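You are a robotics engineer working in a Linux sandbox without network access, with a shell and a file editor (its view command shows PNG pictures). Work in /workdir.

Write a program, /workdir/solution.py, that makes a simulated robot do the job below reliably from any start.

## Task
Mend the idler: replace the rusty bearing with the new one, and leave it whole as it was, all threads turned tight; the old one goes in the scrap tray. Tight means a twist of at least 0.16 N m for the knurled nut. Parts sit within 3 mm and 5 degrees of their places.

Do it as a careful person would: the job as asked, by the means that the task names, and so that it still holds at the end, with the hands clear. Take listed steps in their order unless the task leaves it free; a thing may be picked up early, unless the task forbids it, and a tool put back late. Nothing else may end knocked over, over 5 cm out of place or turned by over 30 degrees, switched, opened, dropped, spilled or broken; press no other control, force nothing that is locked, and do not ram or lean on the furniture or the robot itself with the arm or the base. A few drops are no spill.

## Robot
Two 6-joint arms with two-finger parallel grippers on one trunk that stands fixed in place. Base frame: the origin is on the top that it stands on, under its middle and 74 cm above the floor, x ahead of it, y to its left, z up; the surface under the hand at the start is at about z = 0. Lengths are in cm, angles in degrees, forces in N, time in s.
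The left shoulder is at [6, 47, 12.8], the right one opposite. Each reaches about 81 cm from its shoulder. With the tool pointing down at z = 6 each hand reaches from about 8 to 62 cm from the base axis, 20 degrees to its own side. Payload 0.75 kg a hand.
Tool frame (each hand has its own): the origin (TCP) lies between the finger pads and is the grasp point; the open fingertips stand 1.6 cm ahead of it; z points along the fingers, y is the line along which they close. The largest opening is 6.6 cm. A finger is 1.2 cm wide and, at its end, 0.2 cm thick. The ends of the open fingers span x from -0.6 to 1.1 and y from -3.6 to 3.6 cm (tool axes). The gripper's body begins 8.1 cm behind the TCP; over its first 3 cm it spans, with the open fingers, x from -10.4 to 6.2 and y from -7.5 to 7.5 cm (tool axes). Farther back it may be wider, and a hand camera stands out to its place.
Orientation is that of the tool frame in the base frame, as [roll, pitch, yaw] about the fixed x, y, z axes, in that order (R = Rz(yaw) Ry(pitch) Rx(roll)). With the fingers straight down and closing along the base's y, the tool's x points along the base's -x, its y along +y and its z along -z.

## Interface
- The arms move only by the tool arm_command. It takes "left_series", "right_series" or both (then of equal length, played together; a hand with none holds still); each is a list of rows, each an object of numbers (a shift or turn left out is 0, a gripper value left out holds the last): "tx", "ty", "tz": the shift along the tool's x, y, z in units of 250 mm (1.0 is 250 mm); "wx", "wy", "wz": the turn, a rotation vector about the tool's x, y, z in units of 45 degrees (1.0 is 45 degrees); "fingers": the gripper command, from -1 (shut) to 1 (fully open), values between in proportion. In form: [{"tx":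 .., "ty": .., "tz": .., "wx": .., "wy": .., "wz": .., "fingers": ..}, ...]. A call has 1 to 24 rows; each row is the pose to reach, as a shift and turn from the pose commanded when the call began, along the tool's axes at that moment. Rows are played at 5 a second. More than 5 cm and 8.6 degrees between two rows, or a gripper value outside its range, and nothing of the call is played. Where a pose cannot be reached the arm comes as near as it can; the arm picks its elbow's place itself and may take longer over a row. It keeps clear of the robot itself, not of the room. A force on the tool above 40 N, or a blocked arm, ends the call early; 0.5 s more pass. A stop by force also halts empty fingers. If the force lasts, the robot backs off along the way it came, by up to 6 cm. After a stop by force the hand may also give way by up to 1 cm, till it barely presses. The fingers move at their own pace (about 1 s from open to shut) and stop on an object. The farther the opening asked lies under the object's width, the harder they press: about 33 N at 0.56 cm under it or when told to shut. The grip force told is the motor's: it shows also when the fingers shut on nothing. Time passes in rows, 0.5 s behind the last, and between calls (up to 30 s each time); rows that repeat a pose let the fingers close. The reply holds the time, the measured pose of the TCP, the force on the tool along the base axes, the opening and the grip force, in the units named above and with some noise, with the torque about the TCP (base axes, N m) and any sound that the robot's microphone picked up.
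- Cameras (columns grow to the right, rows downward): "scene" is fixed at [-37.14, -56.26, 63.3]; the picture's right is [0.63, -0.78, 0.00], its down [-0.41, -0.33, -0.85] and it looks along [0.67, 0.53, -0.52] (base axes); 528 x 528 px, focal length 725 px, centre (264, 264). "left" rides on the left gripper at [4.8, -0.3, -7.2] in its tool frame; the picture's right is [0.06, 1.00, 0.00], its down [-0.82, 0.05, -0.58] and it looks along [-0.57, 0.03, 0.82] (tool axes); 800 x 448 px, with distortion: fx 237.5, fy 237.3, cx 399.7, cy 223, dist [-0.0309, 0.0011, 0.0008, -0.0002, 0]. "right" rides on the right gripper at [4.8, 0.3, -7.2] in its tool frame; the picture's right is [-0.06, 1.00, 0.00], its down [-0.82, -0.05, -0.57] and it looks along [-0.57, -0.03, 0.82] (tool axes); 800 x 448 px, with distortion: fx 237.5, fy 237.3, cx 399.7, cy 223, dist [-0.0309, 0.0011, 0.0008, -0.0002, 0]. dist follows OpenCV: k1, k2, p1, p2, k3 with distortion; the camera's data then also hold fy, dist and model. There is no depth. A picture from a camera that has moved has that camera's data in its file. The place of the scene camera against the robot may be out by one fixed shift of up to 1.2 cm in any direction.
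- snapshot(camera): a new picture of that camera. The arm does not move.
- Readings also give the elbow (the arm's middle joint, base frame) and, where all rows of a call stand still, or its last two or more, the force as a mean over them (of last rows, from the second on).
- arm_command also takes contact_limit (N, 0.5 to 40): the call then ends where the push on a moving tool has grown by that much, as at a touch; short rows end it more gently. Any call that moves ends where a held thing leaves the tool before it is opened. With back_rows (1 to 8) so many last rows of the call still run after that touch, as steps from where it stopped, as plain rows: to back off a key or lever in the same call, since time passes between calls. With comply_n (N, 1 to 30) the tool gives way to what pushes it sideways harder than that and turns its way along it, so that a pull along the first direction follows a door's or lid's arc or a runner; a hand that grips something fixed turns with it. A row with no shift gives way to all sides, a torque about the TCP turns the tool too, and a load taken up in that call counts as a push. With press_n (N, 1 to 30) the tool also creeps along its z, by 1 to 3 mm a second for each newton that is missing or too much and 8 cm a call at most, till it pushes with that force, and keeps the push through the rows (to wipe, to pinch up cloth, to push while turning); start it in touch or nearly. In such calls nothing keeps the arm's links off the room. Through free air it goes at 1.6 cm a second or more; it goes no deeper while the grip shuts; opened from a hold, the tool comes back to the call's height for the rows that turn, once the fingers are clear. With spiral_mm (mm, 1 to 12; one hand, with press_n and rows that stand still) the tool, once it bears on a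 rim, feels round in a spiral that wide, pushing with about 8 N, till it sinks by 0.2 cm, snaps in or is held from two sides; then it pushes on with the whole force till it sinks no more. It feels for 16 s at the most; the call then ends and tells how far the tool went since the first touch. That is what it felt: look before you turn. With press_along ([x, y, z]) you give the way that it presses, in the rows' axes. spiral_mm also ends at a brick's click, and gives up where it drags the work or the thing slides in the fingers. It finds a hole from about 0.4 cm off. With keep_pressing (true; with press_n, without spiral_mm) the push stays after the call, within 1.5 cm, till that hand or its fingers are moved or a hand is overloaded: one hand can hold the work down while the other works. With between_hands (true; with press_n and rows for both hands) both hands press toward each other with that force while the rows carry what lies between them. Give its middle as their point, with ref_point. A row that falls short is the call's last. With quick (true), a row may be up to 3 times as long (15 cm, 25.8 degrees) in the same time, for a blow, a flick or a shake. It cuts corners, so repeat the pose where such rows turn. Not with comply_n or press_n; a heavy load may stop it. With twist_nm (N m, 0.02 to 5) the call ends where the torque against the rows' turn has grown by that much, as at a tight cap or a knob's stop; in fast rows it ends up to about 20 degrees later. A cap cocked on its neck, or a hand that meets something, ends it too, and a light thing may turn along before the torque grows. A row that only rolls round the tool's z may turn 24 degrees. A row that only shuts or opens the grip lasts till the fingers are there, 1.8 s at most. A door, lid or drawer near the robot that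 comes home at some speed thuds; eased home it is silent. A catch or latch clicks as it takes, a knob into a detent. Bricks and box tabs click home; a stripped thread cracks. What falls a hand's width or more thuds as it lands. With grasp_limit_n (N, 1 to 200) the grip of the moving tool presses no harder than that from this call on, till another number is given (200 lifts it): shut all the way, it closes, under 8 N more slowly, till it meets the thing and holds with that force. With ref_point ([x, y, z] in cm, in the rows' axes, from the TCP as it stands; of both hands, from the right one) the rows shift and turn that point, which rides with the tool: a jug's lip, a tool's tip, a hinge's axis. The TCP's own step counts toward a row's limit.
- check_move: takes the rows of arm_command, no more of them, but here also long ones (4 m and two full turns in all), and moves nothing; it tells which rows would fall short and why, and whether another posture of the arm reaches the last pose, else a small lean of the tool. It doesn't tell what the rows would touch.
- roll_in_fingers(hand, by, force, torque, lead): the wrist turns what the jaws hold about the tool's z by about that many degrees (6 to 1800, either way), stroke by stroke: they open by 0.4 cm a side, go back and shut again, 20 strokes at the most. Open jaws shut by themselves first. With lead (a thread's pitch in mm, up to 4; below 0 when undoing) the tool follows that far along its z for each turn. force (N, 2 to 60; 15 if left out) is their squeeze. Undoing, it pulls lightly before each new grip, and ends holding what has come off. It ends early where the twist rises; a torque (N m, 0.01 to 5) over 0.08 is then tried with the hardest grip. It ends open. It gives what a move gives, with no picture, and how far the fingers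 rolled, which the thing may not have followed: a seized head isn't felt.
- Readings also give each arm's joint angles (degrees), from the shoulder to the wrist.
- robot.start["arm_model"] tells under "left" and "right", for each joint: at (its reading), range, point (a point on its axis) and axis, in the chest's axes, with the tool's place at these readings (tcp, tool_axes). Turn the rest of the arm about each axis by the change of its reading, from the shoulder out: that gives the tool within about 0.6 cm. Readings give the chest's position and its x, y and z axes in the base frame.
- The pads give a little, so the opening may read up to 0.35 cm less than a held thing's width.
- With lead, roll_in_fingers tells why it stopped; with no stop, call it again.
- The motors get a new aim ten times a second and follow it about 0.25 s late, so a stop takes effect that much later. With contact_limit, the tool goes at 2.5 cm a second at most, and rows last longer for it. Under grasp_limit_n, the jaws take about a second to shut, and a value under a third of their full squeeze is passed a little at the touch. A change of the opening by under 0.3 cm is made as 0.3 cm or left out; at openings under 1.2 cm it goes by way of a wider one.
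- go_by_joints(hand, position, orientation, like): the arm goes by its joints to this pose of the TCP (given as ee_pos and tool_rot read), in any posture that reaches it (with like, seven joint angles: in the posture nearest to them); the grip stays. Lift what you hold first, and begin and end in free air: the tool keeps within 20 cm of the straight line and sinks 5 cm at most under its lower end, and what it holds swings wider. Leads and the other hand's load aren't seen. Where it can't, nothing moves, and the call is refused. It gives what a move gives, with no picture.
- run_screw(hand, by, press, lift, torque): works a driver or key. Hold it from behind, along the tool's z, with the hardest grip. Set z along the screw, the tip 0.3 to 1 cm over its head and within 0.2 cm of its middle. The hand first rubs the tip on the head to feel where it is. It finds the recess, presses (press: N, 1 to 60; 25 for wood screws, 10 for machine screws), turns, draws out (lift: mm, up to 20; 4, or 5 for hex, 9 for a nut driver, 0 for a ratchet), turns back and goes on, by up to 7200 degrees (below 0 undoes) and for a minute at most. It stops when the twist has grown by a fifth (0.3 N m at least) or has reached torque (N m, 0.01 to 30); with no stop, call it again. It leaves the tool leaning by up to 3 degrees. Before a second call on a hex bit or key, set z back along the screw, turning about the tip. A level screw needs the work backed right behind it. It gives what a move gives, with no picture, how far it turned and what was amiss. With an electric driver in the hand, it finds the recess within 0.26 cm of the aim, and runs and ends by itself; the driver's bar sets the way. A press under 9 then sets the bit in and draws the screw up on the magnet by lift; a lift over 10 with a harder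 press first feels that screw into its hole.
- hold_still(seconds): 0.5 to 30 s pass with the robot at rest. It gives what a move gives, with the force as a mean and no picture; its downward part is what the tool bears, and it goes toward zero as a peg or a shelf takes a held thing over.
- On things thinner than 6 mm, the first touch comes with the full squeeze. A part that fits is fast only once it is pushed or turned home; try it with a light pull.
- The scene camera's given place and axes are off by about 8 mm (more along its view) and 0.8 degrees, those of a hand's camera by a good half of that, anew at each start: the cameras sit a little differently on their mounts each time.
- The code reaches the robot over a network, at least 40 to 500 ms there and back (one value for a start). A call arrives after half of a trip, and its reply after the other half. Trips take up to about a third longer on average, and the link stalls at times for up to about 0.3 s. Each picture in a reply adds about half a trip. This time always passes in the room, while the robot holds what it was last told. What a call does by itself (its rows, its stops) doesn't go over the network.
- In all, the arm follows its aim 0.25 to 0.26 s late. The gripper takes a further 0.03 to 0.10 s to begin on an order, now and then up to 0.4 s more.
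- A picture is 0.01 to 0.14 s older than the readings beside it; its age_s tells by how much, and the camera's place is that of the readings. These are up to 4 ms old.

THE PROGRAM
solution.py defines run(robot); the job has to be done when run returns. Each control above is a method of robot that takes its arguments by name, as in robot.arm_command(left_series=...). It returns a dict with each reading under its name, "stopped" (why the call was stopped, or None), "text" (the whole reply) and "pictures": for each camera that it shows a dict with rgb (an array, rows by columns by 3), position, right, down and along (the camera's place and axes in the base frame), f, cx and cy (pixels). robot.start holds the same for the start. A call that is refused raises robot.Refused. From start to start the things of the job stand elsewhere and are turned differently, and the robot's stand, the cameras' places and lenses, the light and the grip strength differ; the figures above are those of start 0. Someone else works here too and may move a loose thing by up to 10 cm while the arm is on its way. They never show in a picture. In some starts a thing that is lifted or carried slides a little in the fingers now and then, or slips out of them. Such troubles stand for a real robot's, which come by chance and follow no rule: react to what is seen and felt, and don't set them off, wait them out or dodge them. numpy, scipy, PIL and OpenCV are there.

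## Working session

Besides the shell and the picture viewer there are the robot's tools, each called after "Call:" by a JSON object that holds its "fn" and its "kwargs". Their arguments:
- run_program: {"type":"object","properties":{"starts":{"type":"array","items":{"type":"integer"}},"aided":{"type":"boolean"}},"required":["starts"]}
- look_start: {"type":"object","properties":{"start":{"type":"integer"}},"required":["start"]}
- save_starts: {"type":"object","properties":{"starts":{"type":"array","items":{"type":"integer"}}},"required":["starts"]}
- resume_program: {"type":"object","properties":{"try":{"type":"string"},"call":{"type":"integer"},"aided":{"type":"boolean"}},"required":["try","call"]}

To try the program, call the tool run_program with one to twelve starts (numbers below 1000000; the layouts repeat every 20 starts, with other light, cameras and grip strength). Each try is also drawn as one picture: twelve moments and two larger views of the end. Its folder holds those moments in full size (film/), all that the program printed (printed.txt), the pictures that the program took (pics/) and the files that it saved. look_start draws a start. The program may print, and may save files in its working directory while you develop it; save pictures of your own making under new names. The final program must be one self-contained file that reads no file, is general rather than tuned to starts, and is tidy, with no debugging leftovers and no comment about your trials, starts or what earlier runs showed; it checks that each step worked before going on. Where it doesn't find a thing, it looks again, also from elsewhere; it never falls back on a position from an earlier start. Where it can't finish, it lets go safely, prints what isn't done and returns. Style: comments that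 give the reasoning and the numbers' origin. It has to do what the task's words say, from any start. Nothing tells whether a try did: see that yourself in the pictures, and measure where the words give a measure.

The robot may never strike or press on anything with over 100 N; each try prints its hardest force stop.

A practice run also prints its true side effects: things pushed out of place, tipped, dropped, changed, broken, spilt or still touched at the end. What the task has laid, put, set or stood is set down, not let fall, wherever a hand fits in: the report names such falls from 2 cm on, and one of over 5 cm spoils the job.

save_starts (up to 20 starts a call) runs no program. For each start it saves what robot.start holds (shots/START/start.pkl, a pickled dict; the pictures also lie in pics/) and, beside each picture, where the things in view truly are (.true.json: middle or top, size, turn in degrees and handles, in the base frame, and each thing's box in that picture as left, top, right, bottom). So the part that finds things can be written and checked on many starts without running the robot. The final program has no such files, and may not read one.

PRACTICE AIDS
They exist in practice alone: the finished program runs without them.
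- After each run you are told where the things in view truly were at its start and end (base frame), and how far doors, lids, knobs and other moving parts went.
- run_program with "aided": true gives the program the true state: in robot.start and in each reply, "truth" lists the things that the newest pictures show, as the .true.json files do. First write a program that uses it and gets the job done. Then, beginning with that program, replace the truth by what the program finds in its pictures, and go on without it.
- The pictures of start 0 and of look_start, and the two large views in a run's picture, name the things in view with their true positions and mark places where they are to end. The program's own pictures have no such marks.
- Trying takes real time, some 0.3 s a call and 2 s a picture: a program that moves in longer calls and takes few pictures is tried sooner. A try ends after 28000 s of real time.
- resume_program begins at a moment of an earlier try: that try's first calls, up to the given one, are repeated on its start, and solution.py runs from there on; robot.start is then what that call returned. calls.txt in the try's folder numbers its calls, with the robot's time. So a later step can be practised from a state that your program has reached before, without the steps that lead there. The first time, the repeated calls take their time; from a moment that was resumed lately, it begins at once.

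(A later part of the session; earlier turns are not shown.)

Call:
{"fn": "run_program", "kwargs": {"starts": [0], "aided": true}}

```text
start 0: the program ran to its end; ended at 25 s after 20 calls; force stops 0; side effects: none; picture: runs/002_start0/film.png
truly, at the start (base frame, cm): idler bracket middle [22.5, -7.5, 5.5], turned -139.0 degrees; new bearing middle [33.2, 19.4, 1.1], turned -25.0 degrees; step pulley middle [22.5, -7.5, 6.4], turned -139.0 degrees; flanged bush middle [22.5, -7.5, 8.4], turned -139.0 degrees; end washer middle [22.5, -7.5, 9.9], turned -139.0 degrees; knurled nut middle [22.5, -7.5, 10.9], turned -139.0 degrees; scrap top [28.3, -32.2, 0.4], turned -126.0 degrees; scrap tray middle [28.3, -32.2, 1.3], turned -126.0 degrees; spares board middle [28.1, 24.3, 0.8], turned -98.0 degrees; pulley leaflet middle [48.4, -5.3, 13.3], turned -92.0 degrees
truly, at the end (base frame, cm): idler bracket middle [22.5, -7.5, 5.5], turned -139.0 degrees; new bearing middle [33.2, 19.4, 1.1], turned -25.0 degrees; step pulley middle [22.5, -7.5, 6.4], turned -139.0 degrees; flanged bush middle [22.5, -7.5, 8.4], turned -139.0 degrees; end washer middle [22.5, -7.5, 9.9], turned -139.0 degrees; knurled nut middle [22.5, -7.5, 10.9], turned -139.0 degrees; scrap top [28.3, -32.2, 0.4], turned -126.0 degrees; scrap tray middle [28.3, -32.2, 1.3], turned -126.0 degrees; pulley leaflet middle [48.4, -5.3, 13.3], turned -92.0 degrees; spares board middle [28.1, 24.3, 0.8], turned -98.0 degrees
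ze': [8.8, 8.4, 5.0], 'yaw': -139.0, 'tilt': 0, 'foot_top_z': [3.9, 8.9]}, {'name': 'flanged bush', 'centre': [22.5, -7.5, 8.4], 'size': [2.6, 2.5, 2.6], 'yaw': -139.0, 'tilt': 0, 'foot_top_z': [7.1, 9.7]}, {'name': 'end washer', 'centre': [22.5, -7.5, 9.9], 'size': [3.2, 3.0, 0.3], 'yaw': -139.0, 'tilt': 0, 'foot_top_z': [9.8, 10.1]}, {'name': 'knurled nut', 'centre': [22.5, -7.5, 10.9], 'size': [2.7, 2.6, 1.5], 'yaw': -139.0, 'tilt': 0, 'foot_top_z': [10.1, 11.6]}, {'name': 'scrap', 'top': [28.3, -32.2, 0.4], 'size': [11.4, 8.4], 'yaw': -126.0}, {'name': 'pulley leaflet', 'centre': [48.4, -5.3, 13.3], 'size': [42.0, 19.3, 26.5], 'yaw': -92.0, 'tilt': 0, 'foot_top_z': [0.0, 26.5]}, {'name': 'spares board', 'centre': [28.1, 24.3, 0.8], 'size': [14.0, 10.0, 1.5], 'yaw': -98.0, 'tilt': 0, 'foot_top_z': [0.0, 1.5]}, {'name': 'scrap tray', 'centre': [28.3, -32.2, 1.3], 'size': [12.0, 9.0, 2.6], 'yaw': -126.0, 'tilt': 0, 'foot_top_z': [0.0, 2.6]}]}
go [22.5 -7.5 26. ] err [-0.12  0.07 -0.06] [-0.17 -0.27 -0.  ] t 5.5 wall 0.89 [] None [-3.7, -10.3, -3.4]
snap wall 0.8114292621612549
taken
['stopped', 'text', 'taken', 'truth', 'pictures']
go [22.5 -7.5 20. ] err [ 0.09  0.33 -0.52] [-0.53  0.47  0.1 ] t 7.7 wall 0.94 [] None [2.7, 8.4, 3.6]
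go [22.5 -7.5 20. ] err [ 0.    0.12 -0.77] [-0.67  0.48  0.1 ] t 9.0 wall 0.68 [] None [6.2, 16.7, 2.9]
snap wall 0.6144423484802246
go [22.5 -7.5 17. ] err [ 0.08 -0.12 -0.06] [-0.29 -0.12  0.2 ] t 10.8 wall 0.76 [] None [7.9, 15.6, 4.1]
go [22.5 -7.5 17. ] err [ 0.01 -0.09 -0.05] [-0.21  0.09 -0.2 ] t 12.2 wall 0.75 [] None [5.9, 12.9, 2.2]
snap wall 0.6078314781188965
go [22.5 -7.5 14.5] err [0.04 0.07 0.95] [ 1.03 -0.45 -0.2 ] t 14.1 wall 0.78 [] None [4.8, 10.3, 3.0]
go [22.5 -7.5 14.5] err [0.   0.06 0.68] [ 1.1  -0.38  0.21] t 15.5 wall 0.67 [] None [2.2, 4.1, 5.6]
snap wall 0.6349351406097412
go [22.5 -7.5 20. ] err [-0.05 -0.26 -0.85] [-0.89  0.43  0.1 ] t 17.5 wall 0.89 [] None [-4.3, -10.5, -6.5]
go [20.14 -9.48 17.46] err [ 0.14  0.32 -0.33] [-0.88  0.17 -0.3 ] t 19.4 wall 1.05 [] None [4.6, 15.0, 1.9]
go [20.14 -9.48 17.46] err [-0.04 -0.01  0.04] [-0.14 -0.12 -0.07] t 20.7 wall 0.68 [] None [3.7, 13.3, 3.3]
snap wall 0.6209335327148438
go [ 18.07 -11.22  15.89] err [0.02 0.02 0.19] [ 0.64 -0.64 -0.04] t 22.9 wall 0.94 [] None [0.1, 13.5, 1.6]
go [ 18.07 -11.22  15.89] err [-0.17 -0.05  0.03] [ 0.19 -0.1   0.46] t 24.3 wall 0.76 [] None [0.4, 5.8, -2.1]
snap wall 0.5822203159332275
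snap wall 0.43964719772338867
```

```bash
cd /workdir; ls -R runs/002_start0 | head -60; cut -c1-600 runs/002_start0/printed.txt | head -40; cat runs/002_start0/calls.txt | cut -c1-200
```

```text
runs/002_start0:
calls.txt
film
film.png
log.pkl
pics
printed.txt
solution.py

runs/002_start0/film:
00_0s.png
01_5s.png
02_5s.png
03_11s.png
04_11s.png
05_17s.png
06_17s.png
07_23s.png
08_23s.png
09_25s.png
10_25s.png
11_25s.png

runs/002_start0/pics:
000_left.json
000_left.png
000_right.json
000_right.png
000_scene.json
000_scene.png
004_right.json
004_right.png
007_right.json
007_right.png
011_right.json
011_right.png
014_right.json
014_right.png
019_right.json
019_right.png
023_right.json
023_right.png
024_scene.json
024_scene.png
/workdir/runs/002_start0 ['.link', 'solution.py', 'printed.txt', 'pics'] ['Refused', 'start']
go [22.5 -7.5 26. ] err [ 0.04 -0.18  0.06] [-0.4  -0.36 -0.2 ] t 3.7 wall 2.0 [] None [-6.8, -16.0, -10.0]
t: 3.7
left_ee_pos: [39.62, 46.99, 25.64]
left_tool_rot: [179.7, -0.6, -179.9]
left_force: [2.9, 0.9, 3.4]
left_mean force: [2.96, 0.72, 3.16]
left_wrist_torque: [-0.06, 0.36, -0.02]
left_opening: 6.61
left_grasp_force: 0.0
left_joint angles: [0.1, -3.9, 0.0, 89.2, -0.3, 95.3, 0.2]
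left_elbow: [9.91, 47.01, 43.12]
right_ee_pos: [22.54, -7.68, 26.06]
right_tool_rot: [-179.5, 0.2, -160.2]
right_force: [-6.8, -16.0, -10.0]
right_mean force: [-5.72, -15.0, -9.43]
right_wrist_torque: [0.25, -0.18, 0.0]
right_opening: 6.61
right_grasp_force: 0.1
right_joint angles: [67.4, 14.5, 0.0, 64.6, -0.4, 101.2, 47.5]
right_elbow: [11.1, -34.7, 40.4]
right joints allow a turn about the tool's z of: [120.0, -220.0]
chest position: [-0.01, 0.01, 12.82]
chest axes: [[1.0, 0.0, 0.0], [0.0, 1.0, 0.0], [0.0, 0.0, 1.0]]
{'stopped': None, 't': 3.7, 'left_ee_pos': [39.62, 46.99, 25.64], 'left_tool_rot': [179.7, -0.6, -179.9], 'left_force': [2.9, 0.9, 3.4], 'left_mean force': [2.96, 0.72, 3.16], 'left_wrist_torque': [-0.06, 0.36, -0.02], 'left_opening': 6.61, 'left_grasp_force': 0.0, 'left_joint angles': [0.1, -3.9, 0.0, 89.2, -0.3, 95.3, 0.2], 'left_elbow': [9.91, 47.01, 43.12], 'right_ee_pos': [22.54, -7.68, 26.06], 'right_tool_rot': [-179.5, 0.2, -160.2], 'right_force': [-6.8, -16.0, -10.0], 'right_mean force': [-5.72, -15.0, -9.43], 'right_wrist_torque': [0.25, -0.18, 0.0], 'right_opening': 6.61, 'right_gras
go [22.5 -7.5 26. ] err [-0.12  0.07 -0.06] [-0.17 -0.27 -0.  ] t 5.5 wall 0.89 [] None [-3.7, -10.3, -3.4]
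snap wall 0.8114292621612549
taken
['stopped', 'text', 'taken', 'truth', 'pictures']
go [22.5 -7.5 20. ] err [ 0.09  0.33 -0.52] [-0.53  0.47  0.1 ] t 7.7 wall 0.94 [] None [2.7, 8.4, 3.6]
go [22.5 -7.5 20. ] err [ 0.    0.12 -0.77] [-0.67  0.48  0.1 ] t 9.0 wall 0.68 [] None [6.2, 16.7, 2.9]
snap wall 0.6144423484802246
go [22.5 -7.5 17. ] err [ 0.08 -0.12 -0.06] [-0.29 -0.12  0.2 ] t 10.8 wall 0.76 [] None [7.9, 15.6, 4.1]
go [22.5 -7.5 17. ] err [ 0.01 -0.09 -0.05] [-0.21  0.09 -0.2 ] t 12.2 wall 0.75 [] None [5.9, 12.9, 2.2]
snap wall 0.6078314781188965
go [22.5 -7.5 14.5] err [0.04 0.07 0.95] [ 1.03 -0.45 -0.2 ] t 14.1 wall 0.78 [] None [4.8, 10.3, 3.0]
go [22.5 -7.5 14.5] err [0.   0.06 0.68] [ 1.1  -0.38  0.21] t 15.5 wall 0.67 [] None [2.2, 4.1, 5.6]
snap wall 0.6349351406097412
go [22.5 -7.5 20. ] err [-0.05 -0.26 -0.85] [-0.89  0.43  0.1 ] t 17.5 wall 0.89 [] None [-4.3, -10.5, -6.5]
go [20.14 -9.48 17.46] err [ 0.14  0.32 -0.33] [-0.88  0.17 -0.3 ] t 19.4 wall 1.05 [] None [4.6, 15.0, 1.9]
1 3.7 s arm_command
2 5.5 s arm_command
3 5.7 s snapshot
4 7.7 s arm_command
5 9.0 s arm_command
6 9.3 s snapshot
7 10.8 s arm_command
8 12.2 s arm_command
9 12.6 s snapshot
10 14.1 s arm_command
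11 15.5 s arm_command
12 15.8 s snapshot
13 17.5 s arm_command
14 19.4 s arm_command
15 20.7 s arm_command
16 21.0 s snapshot
17 22.9 s arm_command
18 24.3 s arm_command
19 24.6 s snapshot
20 25.0 s snapshot
```

View /workdir/runs/002_start0/film.png

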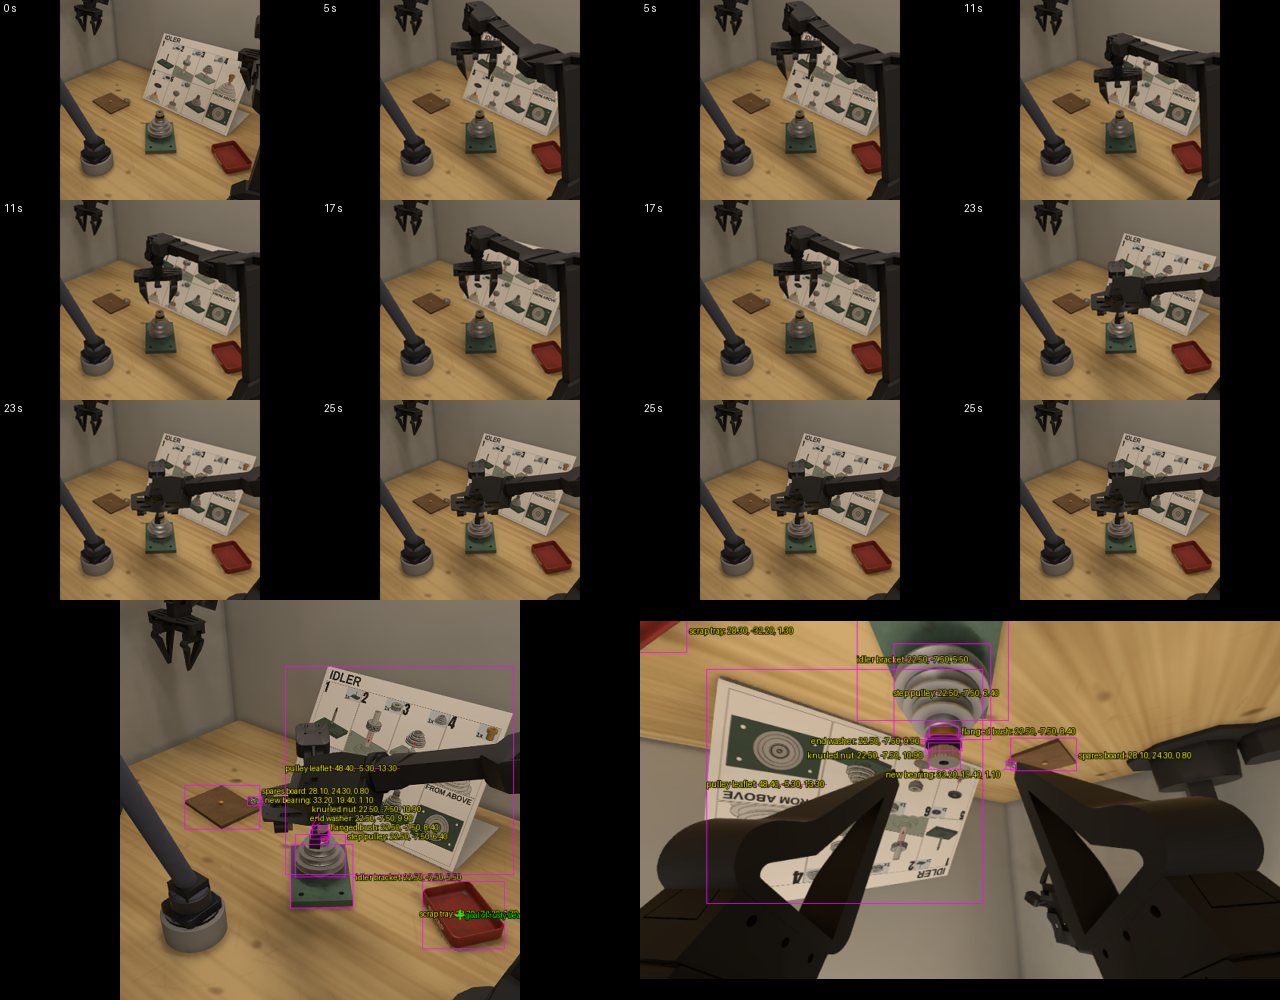

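```bash
cd /workdir; python3 -c "
import cv2,numpy as np
ims=[cv2.imread(f'runs/002_start0/pics/{n}_right.png') for n in ['004','007','011','014','019','023']]
cv2.imwrite('tmp/a.png',np.vstack([np.hstack(ims[i:i+2]) for i in (0,2,4)]))
cv2.imwrite('tmp/b.png',np.hstack([cv2.resize(i[0:230,300:500],None,fx=4.5,fy=4.5,interpolation=cv2.INTER_CUBIC) for i in (ims[3],ims[5])]))
"; cat runs/002_start0/pics/014_right.json; python3 -c "
import pickle
l=pickle.load(open('/workdir/runs/002_start0/log.pkl','rb'))
print(l[0]['taken'], l[0]['text']); print(l[0]['truth'])"
```

```text
{"position": [18.72, -10.43, 22.34], "right": [-0.5984, 0.8011, 0.0114], "down": [0.6515, 0.4783, 0.5889], "along": [0.4664, 0.3599, -0.8081], "f": 237.5, "cx": 399.7, "cy": 223.0, "fy": 237.3, "dist": [-0.0309, 0.0011, 0.0008, -0.0002, 0], "model": "radial", "age_s": 0.105} taken
[{'name': 'idler bracket', 'centre': [22.5, -7.5, 5.5], 'size': [16.0, 10.4, 10.9], 'yaw': -139.0, 'tilt': 0, 'foot_top_z': [0.0, 10.9]}, {'name': 'new bearing', 'centre': [33.2, 19.4, 1.1], 'size': [3.0, 2.9, 1.1], 'yaw': -25.0, 'tilt': 28, 'foot_top_z': [-0.2, 2.5]}, {'name': 'step pulley', 'centre': [22.5, -7.5, 6.4], 'size': [8.8, 8.4, 5.0], 'yaw': -139.0, 'tilt': 0, 'foot_top_z': [3.9, 8.9]}, {'name': 'flanged bush', 'centre': [22.5, -7.5, 8.4], 'size': [2.6, 2.5, 2.6], 'yaw': -139.0, 'tilt': 0, 'foot_top_z': [7.1, 9.7]}, {'name': 'end washer', 'centre': [22.5, -7.5, 9.9], 'size': [3.2, 3.0, 0.3], 'yaw': -139.0, 'tilt': 0, 'foot_top_z': [9.8, 10.1]}, {'name': 'knurled nut', 'centre': [22.5, -7.5, 10.9], 'size': [2.7, 2.6, 1.5], 'yaw': -139.0, 'tilt': 0, 'foot_top_z': [10.1, 11.6]}, {'name': 'scrap', 'top': [28.3, -32.2, 0.4], 'size': [11.4, 8.4], 'yaw': -126.0}, {'name': 'pulley leaflet', 'centre': [48.4, -5.3, 13.3], 'size':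 [42.0, 19.3, 26.5], 'yaw': -92.0, 'tilt': 0, 'foot_top_z': [0.0, 26.5]}, {'name': 'spares board', 'centre': [28.1, 24.3, 0.8], 'size': [14.0, 10.0, 1.5], 'yaw': -98.0, 'tilt': 0, 'foot_top_z': [0.0, 1.5]}, {'name': 'scrap tray', 'centre': [28.3, -32.2, 1.3], 'size': [12.0, 9.0, 2.6], 'yaw': -126.0, 'tilt': 0, 'foot_top_z': [0.0, 2.6]}]
```

View /workdir/tmp/a.png

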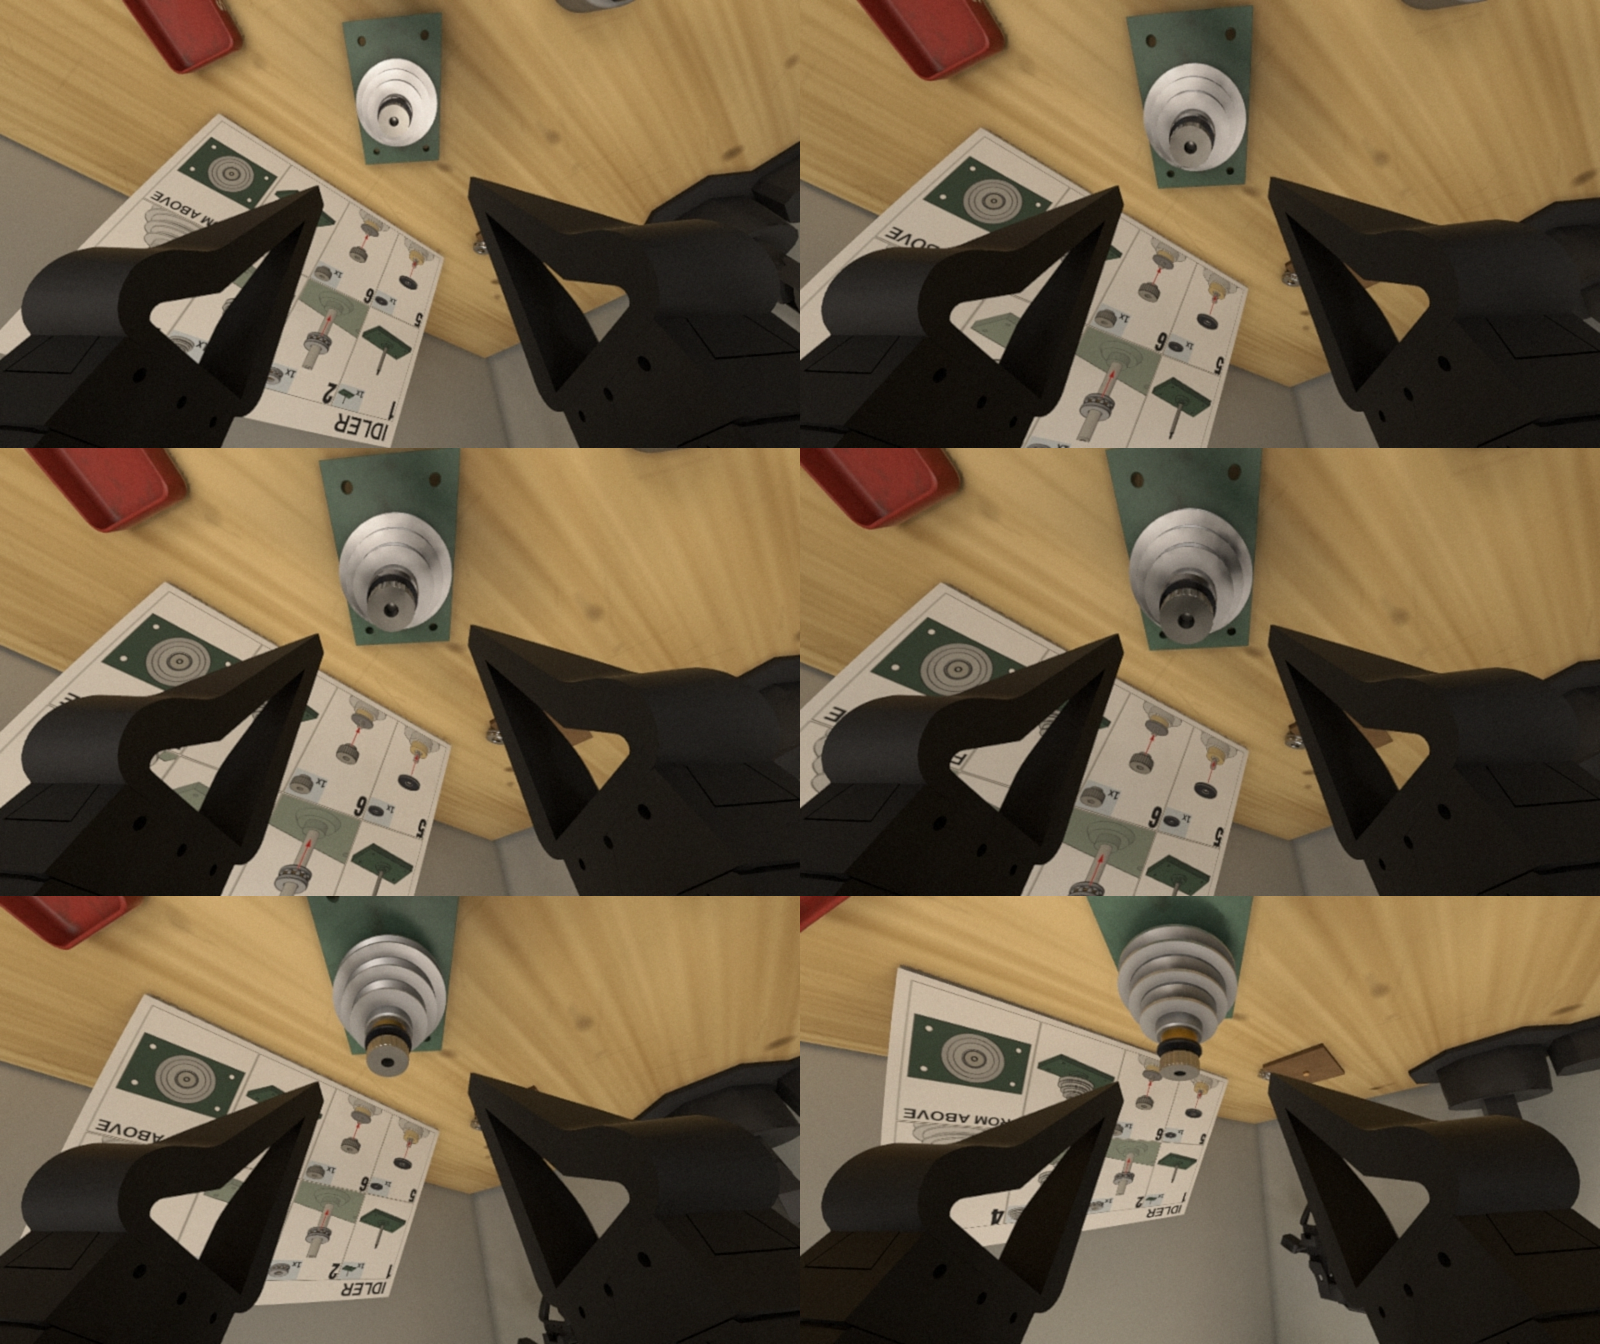

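View /workdir/tmp/b.png

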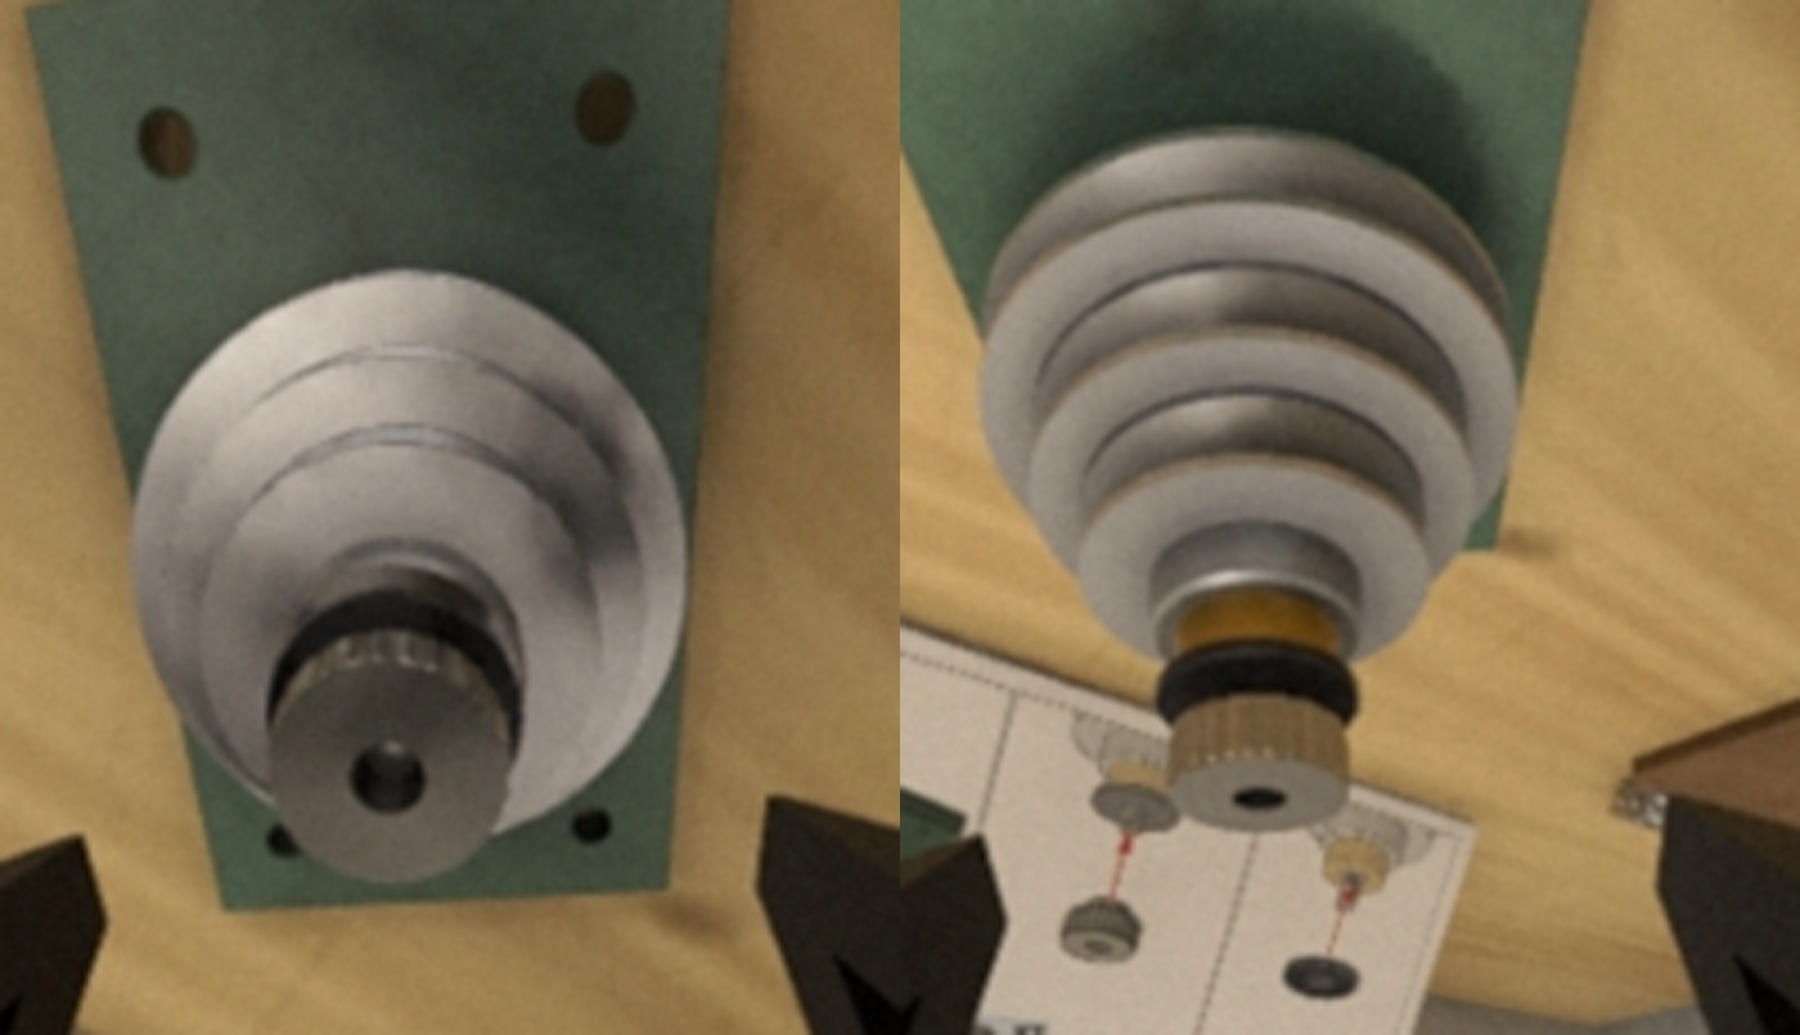

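```bash
cd /workdir; mkdir -p dev; cat > dev/kin.py <<'EOF'
import numpy as np, time, os, pickle, sys
from scipy.spatial.transform import Rotation as Rot
def rx(a): c,s=np.cos(np.radians(a)),np.sin(np.radians(a)); return np.array([[1,0,0],[0,c,-s],[0,s,c]])
def ry(a): c,s=np.cos(np.radians(a)),np.sin(np.radians(a)); return np.array([[c,0,s],[0,1,0],[-s,0,c]])
def rz(a): c,s=np.cos(np.radians(a)),np.sin(np.radians(a)); return np.array([[c,-s,0],[s,c,0],[0,0,1]])
def T(R=None,p=(0,0,0)):
    M=np.eye(4); M[:3,3]=p
    if R is not None: M[:3,:3]=R
    return M
inv=np.linalg.inv
def rotvec(R): return Rot.from_matrix(R[:3,:3]).as_rotvec(degrees=True)
def pose(r,h): return T(Rot.from_euler('xyz',r[h+'_tool_rot'],degrees=True).as_matrix(),r[h+'_ee_pos'])
def down(yaw,tilt=0): return rz(yaw)@np.diag([1.,-1,-1])@ry(tilt)
SH={'left':np.array([6,47,12.8]),'right':np.array([6,-47,12.8])}
UP,OFF,FORE,HAND=30.585,11.227,30.0,19.98
def joints(r,h):
    q=np.array(r[h+'_joint angles'])[[0,1,3,4,5,6]]
    return q*([-1,1,1,-1,1,-1] if h=='left' else 1)
def chain(h,q):
    F=[T(rz(q[0]),SH[h])]
    F.append(F[-1]@T(ry(q[1])))
    F.append(F[-1]@T(ry(q[2]),ry(OFF)@[0,0,UP]))
    F.append(F[-1]@T(rz(q[3])))
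    F.append(F[-1]@T(ry(q[4]),[0,0,FORE]))
    F.append(F[-1]@T(rz(q[5]),[0,0,HAND]))
    return F
def fk(h,q): return chain(h,q)[-1]
def jac(h,q):
    F=chain(h,q); p=F[-1][:3,3]; J=np.zeros((6,6))
    for i,k in enumerate((2,1,1,2,1,2)):
        a=F[i][:3,k]; J[:3,i]=np.cross(a,p-F[i][:3,3])*np.pi/180; J[3:,i]=a
    return J
def ik(h,M):
    w=M[:3,3]-HAND*M[:3,2]-SH[h]
    q0=np.degrees(np.arctan2(w[1],w[0])); r=np.hypot(w[0],w[1]); d=np.linalg.norm(w)
    a=np.degrees(np.arccos(np.clip((UP**2+d*d-FORE**2)/(2*UP*d),-1,1)))
    e=180-np.degrees(np.arccos(np.clip((UP**2+FORE**2-d*d)/(2*UP*FORE),-1,1)))
    q1=np.degrees(np.arctan2(r,w[2]))-a-OFF; q2=e+OFF
    W=(rz(q0)@ry(q1+q2)).T@M[:3,:3]
    return np.array([q0,q1,q2,np.degrees(np.arctan2(W[1,2],W[0,2])),np.degrees(np.arccos(W[2,2])),np.degrees(np.arctan2(W[2,1],-W[2,0]))])
def row(A,B,**kw):
    D=inv(A)@B; w=rotvec(D)/45; t=D[:3,3]/25
    return dict(tx=t[0],ty=t[1],tz=t[2],wx=w[0],wy=w[1],wz=w[2],**kw)
def euler(M): return [float(x) for x in Rot.from_matrix(M[:3,:3]).as_euler('xyz',degrees=True)]
EOF
python3 -c "
import sys; sys.path.insert(0,'dev')
from kin import *
np.set_printoptions(precision=2,suppress=True)
for i in range(0,20,3):
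    d=pickle.load(open(f'shots/{i}/start.pkl','rb'))
    for h in ('left','right'):
        q=joints(d,h); M=pose(d,h); F=fk(h,q)
        print(h,q,ik(h,M)-q,F[:3,3]-M[:3,3],rotvec(F@inv(M)))
"
cat > dev/exp1.py <<'EOF'
def run(robot):
    np.set_printoptions(precision=2,suppress=True,linewidth=200)
    TR={t['name']:t for t in robot.start['truth']}
    c=np.array(TR['knurled nut']['centre'])
    h='right' if c[1]<0 else 'left'
    az=np.degrees(np.arctan2(*(c-SH[h])[1::-1]))
    log=[]
    M=T(down(az+180),[c[0],c[1],27])
    r=robot.go_by_joints(hand=h,position=list(map(float,M[:3,3])),orientation=euler(M))
    print(r['text'])
    cmd=M
    def step(qs,pic=True,tag=''):
        nonlocal cmd
        Ms=[fk(h,q) for q in qs]
        r=robot.arm_command(**{h+'_series':[row(cmd,m) for m in Ms]})
        cmd=Ms[-1]
        p=robot.snapshot(camera=h)['pictures'][h] if pic else None
        log.append(dict(cmd=cmd,qc=qs[-1],r=r,pic=p,tag=tag,h=h))
        q=ik(h,pose(r,h)); tau=jac(h,q).T@np.r_[np.array(r[h+'_force'])*180/np.pi/100,r[h+'_wrist_torque']]
        print(tag,'cmd',qs[-1]-q0,'q',q-q0,'tau',tau,r['stopped'])
    qa=ik(h,M); q0=ik(h,T(down(az+180),[c[0],c[1],19]))
    step([qa+(q0-qa)*k/6 for k in range(1,7)]+[q0]*2)
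    for j in range(6):
        for a in [.25,.5,.75,1,1.5,2,3,2.5,2,1.5,1,.5,0,-.5,-1,-2,-3,-2,-1,0]:
            q=q0.copy(); q[j]+=a*(1 if j<3 else 1.5)
            step([q]*3,tag=f'j{j}')
    pickle.dump(log,open('log.pkl','wb'))
EOF
cat dev/kin.py dev/exp1.py > solution.py
```

```text
left [-0.1 -3.9 89.2  0.1 95.3 -0.2] [-0.04  0.06 -0.08 -0.    0.02 -0.03] [-0.03  0.03 -0.01] [ 0.   -0.    0.01]
right [ 21.9 -13.3  98.2  -0.1  95.8  21.8] [ 0.02 -0.03 -0.1   0.01  0.01  0.01] [-0.02 -0.02 -0.07] [-0.05  0.11 -0.01]
left [-50.2   8.5  73.2  -0.1  99.1 -50.2] [-0.05 -0.03  0.    0.1   0.01 -0.05] [ 0.01 -0.01 -0.02] [-0.05  0.09 -0.01]
right [ 53.6  29.8  40.9   0.  110.2  53.6] [ 0.05  0.   -0.09 -0.01  0.04  0.04] [ 0.03 -0.02 -0.04] [-0.02  0.03 -0.  ]
left [-51.3  15.2  63.7  -0.  101.8 -51.2] [-0.05  0.03  0.01  0.13  0.06 -0.12] [ 0.   -0.02  0.03] [-0.15  0.04 -0.1 ]
right [50.2  7.8 74.2  0.  98.8 50. ] [ 0.   -0.04 -0.01 -0.    0.02  0.1 ] [ 0.01  0.01 -0.03] [-0.01  0.01  0.1 ]
left [-36.9  -5.   74.8   0.1 110.9 -36.8] [-0.07 -0.02  0.08  0.01 -0.05 -0.13] [0.02 0.03 0.03] [-0.01  0.   -0.06]
right [  0.  -19.3  90.9  -0.1 108.8   0.1] [ 0.08  0.01 -0.01 -0.   -0.01  0.05] [-0.01 -0.03  0.  ] [ 0.   -0.   -0.03]
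left [-49.5   4.5  71.7  -0.  104.4 -49.5] [-0.01 -0.01  0.07  0.02 -0.02 -0.11] [ 0.01 -0.01  0.03] [-0.04 -0.01 -0.1 ]
right [ 53.6  29.   42.3   0.  109.7  53.5] [-0.03 -0.11  0.07 -0.02 -0.1  -0.04] [-0.02  0.02 -0.06] [-0.1   0.09 -0.  ]
left [-53.2  26.7  46.   -0.  108.1 -53.1] [ 0.03  0.   -0.03  0.02  0.09 -0.07] [-0.01 -0.04 -0.01] [-0.06 -0.02 -0.1 ]
right [ 51.2  13.8  65.7   0.  101.2  51.1] [-0.03  0.04 -0.03 -0.   -0.07  0.07] [-0.04 -0.02  0.01] [-0.04  0.04  0.1 ]
left [-61.3  27.4  40.2  -0.1 113.2 -61.2] [ 0.04 -0.01 -0.02  0.03 -0.04 -0.09] [-0.04 -0.01 -0.02] [ 0.06  0.07 -0.14]
right [ 49.4   2.5  75.8  -0.1 102.4  49.4] [-0.04  0.02  0.03  0.01 -0.03 -0.06] [-0.02  0.01  0.03] [ 0.   -0.02 -0.02]
```

Call:
{"fn": "run_program", "kwargs": {"starts": [0,8], "aided": true}}

```text
start 0: the program ran to its end; ended at 224 s after 243 calls; force stops 0; side effects: none; picture: runs/003_start0/film.png
truly, at the start (base frame, cm): idler bracket middle [22.5, -7.5, 5.5], turned -139.0 degrees; new bearing middle [33.2, 19.4, 1.1], turned -25.0 degrees; step pulley middle [22.5, -7.5, 6.4], turned -139.0 degrees; flanged bush middle [22.5, -7.5, 8.4], turned -139.0 degrees; end washer middle [22.5, -7.5, 9.9], turned -139.0 degrees; knurled nut middle [22.5, -7.5, 10.9], turned -139.0 degrees; scrap top [28.3, -32.2, 0.4], turned -126.0 degrees; scrap tray middle [28.3, -32.2, 1.3], turned -126.0 degrees; spares board middle [28.1, 24.3, 0.8], turned -98.0 degrees; pulley leaflet middle [48.4, -5.3, 13.3], turned -92.0 degrees
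truly, at the end (base frame, cm): idler bracket middle [22.5, -7.5, 5.5], turned -139.0 degrees; new bearing middle [33.2, 19.4, 1.1], turned -25.0 degrees; step pulley middle [22.5, -7.5, 6.4], turned -139.0 degrees; flanged bush middle [22.5, -7.5, 8.4], turned -139.0 degrees; end washer middle [22.5, -7.5, 9.9], turned -139.0 degrees; knurled nut middle [22.5, -7.5, 10.9], turned -139.0 degrees; scrap top [28.3, -32.2, 0.4], turned -126.0 degrees; pulley leaflet middle [48.4, -5.3, 13.3], turned -92.0 degrees; scrap tray middle [28.3, -32.2, 1.3], turned -126.0 degrees; spares board middle [28.1, 24.3, 0.8], turned -98.0 degrees
.2  -0.44 -0.13] tau [-0.08 -0.58 -0.04  0.03  0.05  0.  ] None
j5 cmd [0.   0.   0.   0.   0.   0.38] q [ 0.11  0.49  0.44 -0.1  -0.44  0.04] tau [ 0.14 -0.76 -0.7  -0.02 -0.18 -0.04] None
j5 cmd [0.   0.   0.   0.   0.   0.75] q [ 0.09  0.5   0.44  0.   -0.43  0.22] tau [ 0.33 -1.41 -2.67  0.09 -1.43  0.  ] None
j5 cmd [0.   0.   0.   0.   0.   1.12] q [ 0.13  0.49  0.44 -0.19 -0.33  1.27] tau [-0.41 -0.86 -0.91 -0.13 -0.47  0.  ] None
j5 cmd [0.  0.  0.  0.  0.  1.5] q [ 0.11  0.49  0.44 -0.08 -0.33  1.64] tau [-0.3  -0.28  0.69 -0.2   0.56 -0.02] None
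j5 cmd [0.   0.   0.   0.   0.   2.25] q [ 0.09  0.55  0.35  0.02 -0.2   1.71] tau [0.44 0.56 2.46 0.17 1.36 0.02] None
j5 cmd [0. 0. 0. 0. 0. 3.] q [ 0.02  0.54  0.36  0.03 -0.2   2.35] tau [ 0.63 -0.71 -0.    0.24  0.29  0.02] None
j5 cmd [0.  0.  0.  0.  0.  4.5] q [ 0.    0.47  0.47 -0.04 -0.14  4.23] tau [-0.2  -0.35  0.46 -0.05  0.28 -0.03] None
j5 cmd [0.   0.   0.   0.   0.   3.75] q [ 0.04  0.48  0.47 -0.05 -0.14  3.67] tau [ 0.5  -0.17  1.1   0.14  0.79  0.01] None
j5 cmd [0. 0. 0. 0. 0. 3.] q [ 0.02  0.5   0.43  0.05 -0.04  3.35] tau [-0.5   0.21  1.78 -0.33  1.01  0.01] None
j5 cmd [0.   0.   0.   0.   0.   2.25] q [ 0.03  0.48  0.47  0.03 -0.15  2.45] tau [-0.   -0.56 -1.19  0.11 -0.34  0.07] None
j5 cmd [0.  0.  0.  0.  0.  1.5] q [ 0.06  0.5   0.46  0.12 -0.06  1.48] tau [0.24 0.33 2.53 0.04 1.5  0.06] None
j5 cmd [0.   0.   0.   0.   0.   0.75] q [ 0.06  0.55  0.39  0.12 -0.04  1.08] tau [ 0.15 -0.84 -1.13  0.16 -0.15  0.02] None
j5 cmd [0. 0. 0. 0. 0. 0.] q [ 0.07  0.52  0.42  0.1  -0.15  0.19] tau [ 0.48 -0.97 -1.54  0.28 -0.42  0.04] None
j5 cmd [ 0.    0.    0.    0.    0.   -0.75] q [ 0.05  0.5   0.46  0.09 -0.05 -0.63] tau [-0.06  0.76  3.25  0.02  1.86 -0.02] None
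j5 cmd [ 0.   0.   0.   0.   0.  -1.5] q [ 0.05  0.54  0.39  0.08 -0.03 -1.13] tau [ 0.32 -0.09  0.65  0.16  0.75 -0.02] None
j5 cmd [ 0.  0.  0.  0.  0. -3.] q [ 0.05  0.52  0.42  0.07 -0.14 -2.42] tau [ 0.02 -0.8  -0.85  0.08  0.02  0.01] None
j5 cmd [ 0.   0.   0.   0.   0.  -4.5] q [ 0.05  0.54  0.4   0.13 -0.03 -4.33] tau [ 0.13  0.19  0.88  0.09  0.83 -0.02] None
j5 cmd [ 0.  0.  0.  0.  0. -3.] q [ 0.04  0.54  0.41  0.15 -0.03 -3.24] tau [-0.    0.2   1.87  0.08  1.52 -0.02] None
j5 cmd [ 0.   0.   0.   0.   0.  -1.5] q [ 0.03  0.53  0.41  0.17 -0.04 -1.85] tau [ 0.35  0.21  1.92  0.12  1.58 -0.08] None
j5 cmd [0. 0. 0. 0. 0. 0.] q [ 0.06  0.53  0.41  0.1  -0.04 -0.11] tau [ 0.01  0.22  2.05  0.03  1.63 -0.01] None

start 8: the program ran to its end; ended at 171 s after 243 calls; force stops 0; side effects: none; picture: runs/003_start8/film.png
truly, at the start (base frame, cm): idler bracket middle [23.5, 17.2, 5.5], turned -132.0 degrees; new bearing middle [32.3, 39.9, 1.5], turned 58.0 degrees; step pulley middle [23.5, 17.2, 6.4], turned -132.0 degrees; flanged bush middle [23.5, 17.2, 8.4], turned -132.0 degrees; end washer middle [23.5, 17.2, 9.9], turned -132.0 degrees; knurled nut middle [23.5, 17.2, 10.9], turned -132.0 degrees; scrap top [28.0, -22.1, 0.4], turned -114.0 degrees; spares board middle [31.3, 35.6, 0.8], turned -99.0 degrees; pulley leaflet middle [49.6, 12.8, 13.3], turned -92.0 degrees; scrap tray middle [28.0, -22.1, 1.3], turned -114.0 degrees
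truly, at the end (base frame, cm): idler bracket middle [23.5, 17.2, 5.5], turned -132.0 degrees; new bearing middle [32.3, 39.9, 1.5], turned 58.0 degrees; step pulley middle [23.5, 17.2, 6.4], turned -132.0 degrees; flanged bush middle [23.5, 17.2, 8.4], turned -132.0 degrees; end washer middle [23.5, 17.2, 9.9], turned -132.0 degrees; knurled nut middle [23.5, 17.2, 10.9], turned -132.0 degrees; scrap top [28.0, -22.1, 0.4], turned -114.0 degrees; spares board middle [31.3, 35.6, 0.8], turned -99.0 degrees; pulley leaflet middle [49.6, 12.8, 13.3], turned -92.0 degrees; scrap tray middle [28.0, -22.1, 1.3], turned -114.0 degrees
.01] tau [-0.36 -0.06  0.38 -0.2   0.01  0.01] None
j5 cmd [0.   0.   0.   0.   0.   0.38] q [ 0.02  0.29  0.36  0.01 -0.05  0.55] tau [ 0.18 -0.91 -1.66  0.18 -0.58 -0.03] None
j5 cmd [0.   0.   0.   0.   0.   0.75] q [ 0.02  0.29  0.36  0.01 -0.05  0.55] tau [-0.26 -0.73 -1.26 -0.08 -0.42 -0.02] None
j5 cmd [0.   0.   0.   0.   0.   1.12] q [ 0.02  0.29  0.36  0.01 -0.05  0.94] tau [-0.35 -1.33 -2.41 -0.17 -0.61 -0.03] None
j5 cmd [0.  0.  0.  0.  0.  1.5] q [ 0.    0.28  0.38  0.02 -0.05  1.43] tau [ 0.08 -1.48 -2.48  0.12 -0.57 -0.03] None
j5 cmd [0.   0.   0.   0.   0.   2.25] q [-0.01  0.29  0.36  0.02 -0.05  2.21] tau [-0.2  -1.35 -2.55 -0.03 -0.68  0.01] None
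j5 cmd [0. 0. 0. 0. 0. 3.] q [-0.03  0.28  0.37  0.03 -0.05  2.69] tau [-0.11 -1.34 -2.25 -0.   -0.48 -0.04] None
j5 cmd [0.  0.  0.  0.  0.  4.5] q [ 0.02  0.29  0.36 -0.06 -0.04  4.25] tau [-0.38 -1.21 -2.26 -0.15 -0.56 -0.01] None
j5 cmd [0.   0.   0.   0.   0.   3.75] q [ 0.    0.29  0.36 -0.06 -0.04  4.03] tau [-0.59 -1.57 -2.37 -0.28 -0.43  0.01] None
j5 cmd [0. 0. 0. 0. 0. 3.] q [-0.01  0.28  0.37  0.13 -0.06  2.89] tau [ 0.38 -0.47 -0.34  0.13 -0.12  0.  ] None
j5 cmd [0.   0.   0.   0.   0.   2.25] q [-0.02  0.28  0.38  0.13 -0.06  2.58] tau [ 0.02 -1.03 -1.42  0.13 -0.12  0.06] None
j5 cmd [0.  0.  0.  0.  0.  1.5] q [ 0.02  0.28  0.36  0.02 -0.05  1.74] tau [-0.1  -1.01 -1.72  0.04 -0.34  0.04] None
j5 cmd [0.   0.   0.   0.   0.   0.75] q [ 0.02  0.29  0.36  0.01 -0.05  0.84] tau [ 0.2  -0.66 -0.57  0.23 -0.03  0.08] None
j5 cmd [0. 0. 0. 0. 0. 0.] q [ 0.    0.29  0.36  0.   -0.05  0.42] tau [-0.08 -0.92 -1.38  0.04 -0.43  0.03] None
j5 cmd [ 0.    0.    0.    0.    0.   -0.75] q [-0.01  0.28  0.37 -0.   -0.05 -0.19] tau [-0.11 -0.32  0.27  0.01  0.37  0.04] None
j5 cmd [ 0.   0.   0.   0.   0.  -1.5] q [-0.03  0.29  0.36 -0.01 -0.05 -0.9 ] tau [-0.35 -0.48  0.15 -0.12  0.36  0.02] None
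j5 cmd [ 0.  0.  0.  0.  0. -3.] q [ 0.01  0.28  0.37  0.07 -0.05 -2.88] tau [ 0.23 -0.32  1.3   0.04  0.88  0.04] None
j5 cmd [ 0.   0.   0.   0.   0.  -4.5] q [ 0.01  0.3   0.35  0.06 -0.04 -4.18] tau [ 0.15 -0.22  1.04  0.2   0.77  0.03] None
j5 cmd [ 0.  0.  0.  0.  0. -3.] q [-0.01  0.29  0.36  0.07 -0.04 -3.3 ] tau [-0.36 -0.59 -0.28 -0.15  0.35 -0.03] None
j5 cmd [ 0.   0.   0.   0.   0.  -1.5] q [-0.02  0.29  0.36  0.08 -0.05 -1.81] tau [-0.06 -0.89 -0.47  0.03  0.38 -0.  ] None
j5 cmd [0. 0. 0. 0. 0. 0.] q [ 0.01  0.28  0.38 -0.   -0.05 -0.16] tau [-0.36 -1.44 -2.4  -0.14 -0.5  -0.  ] None
```

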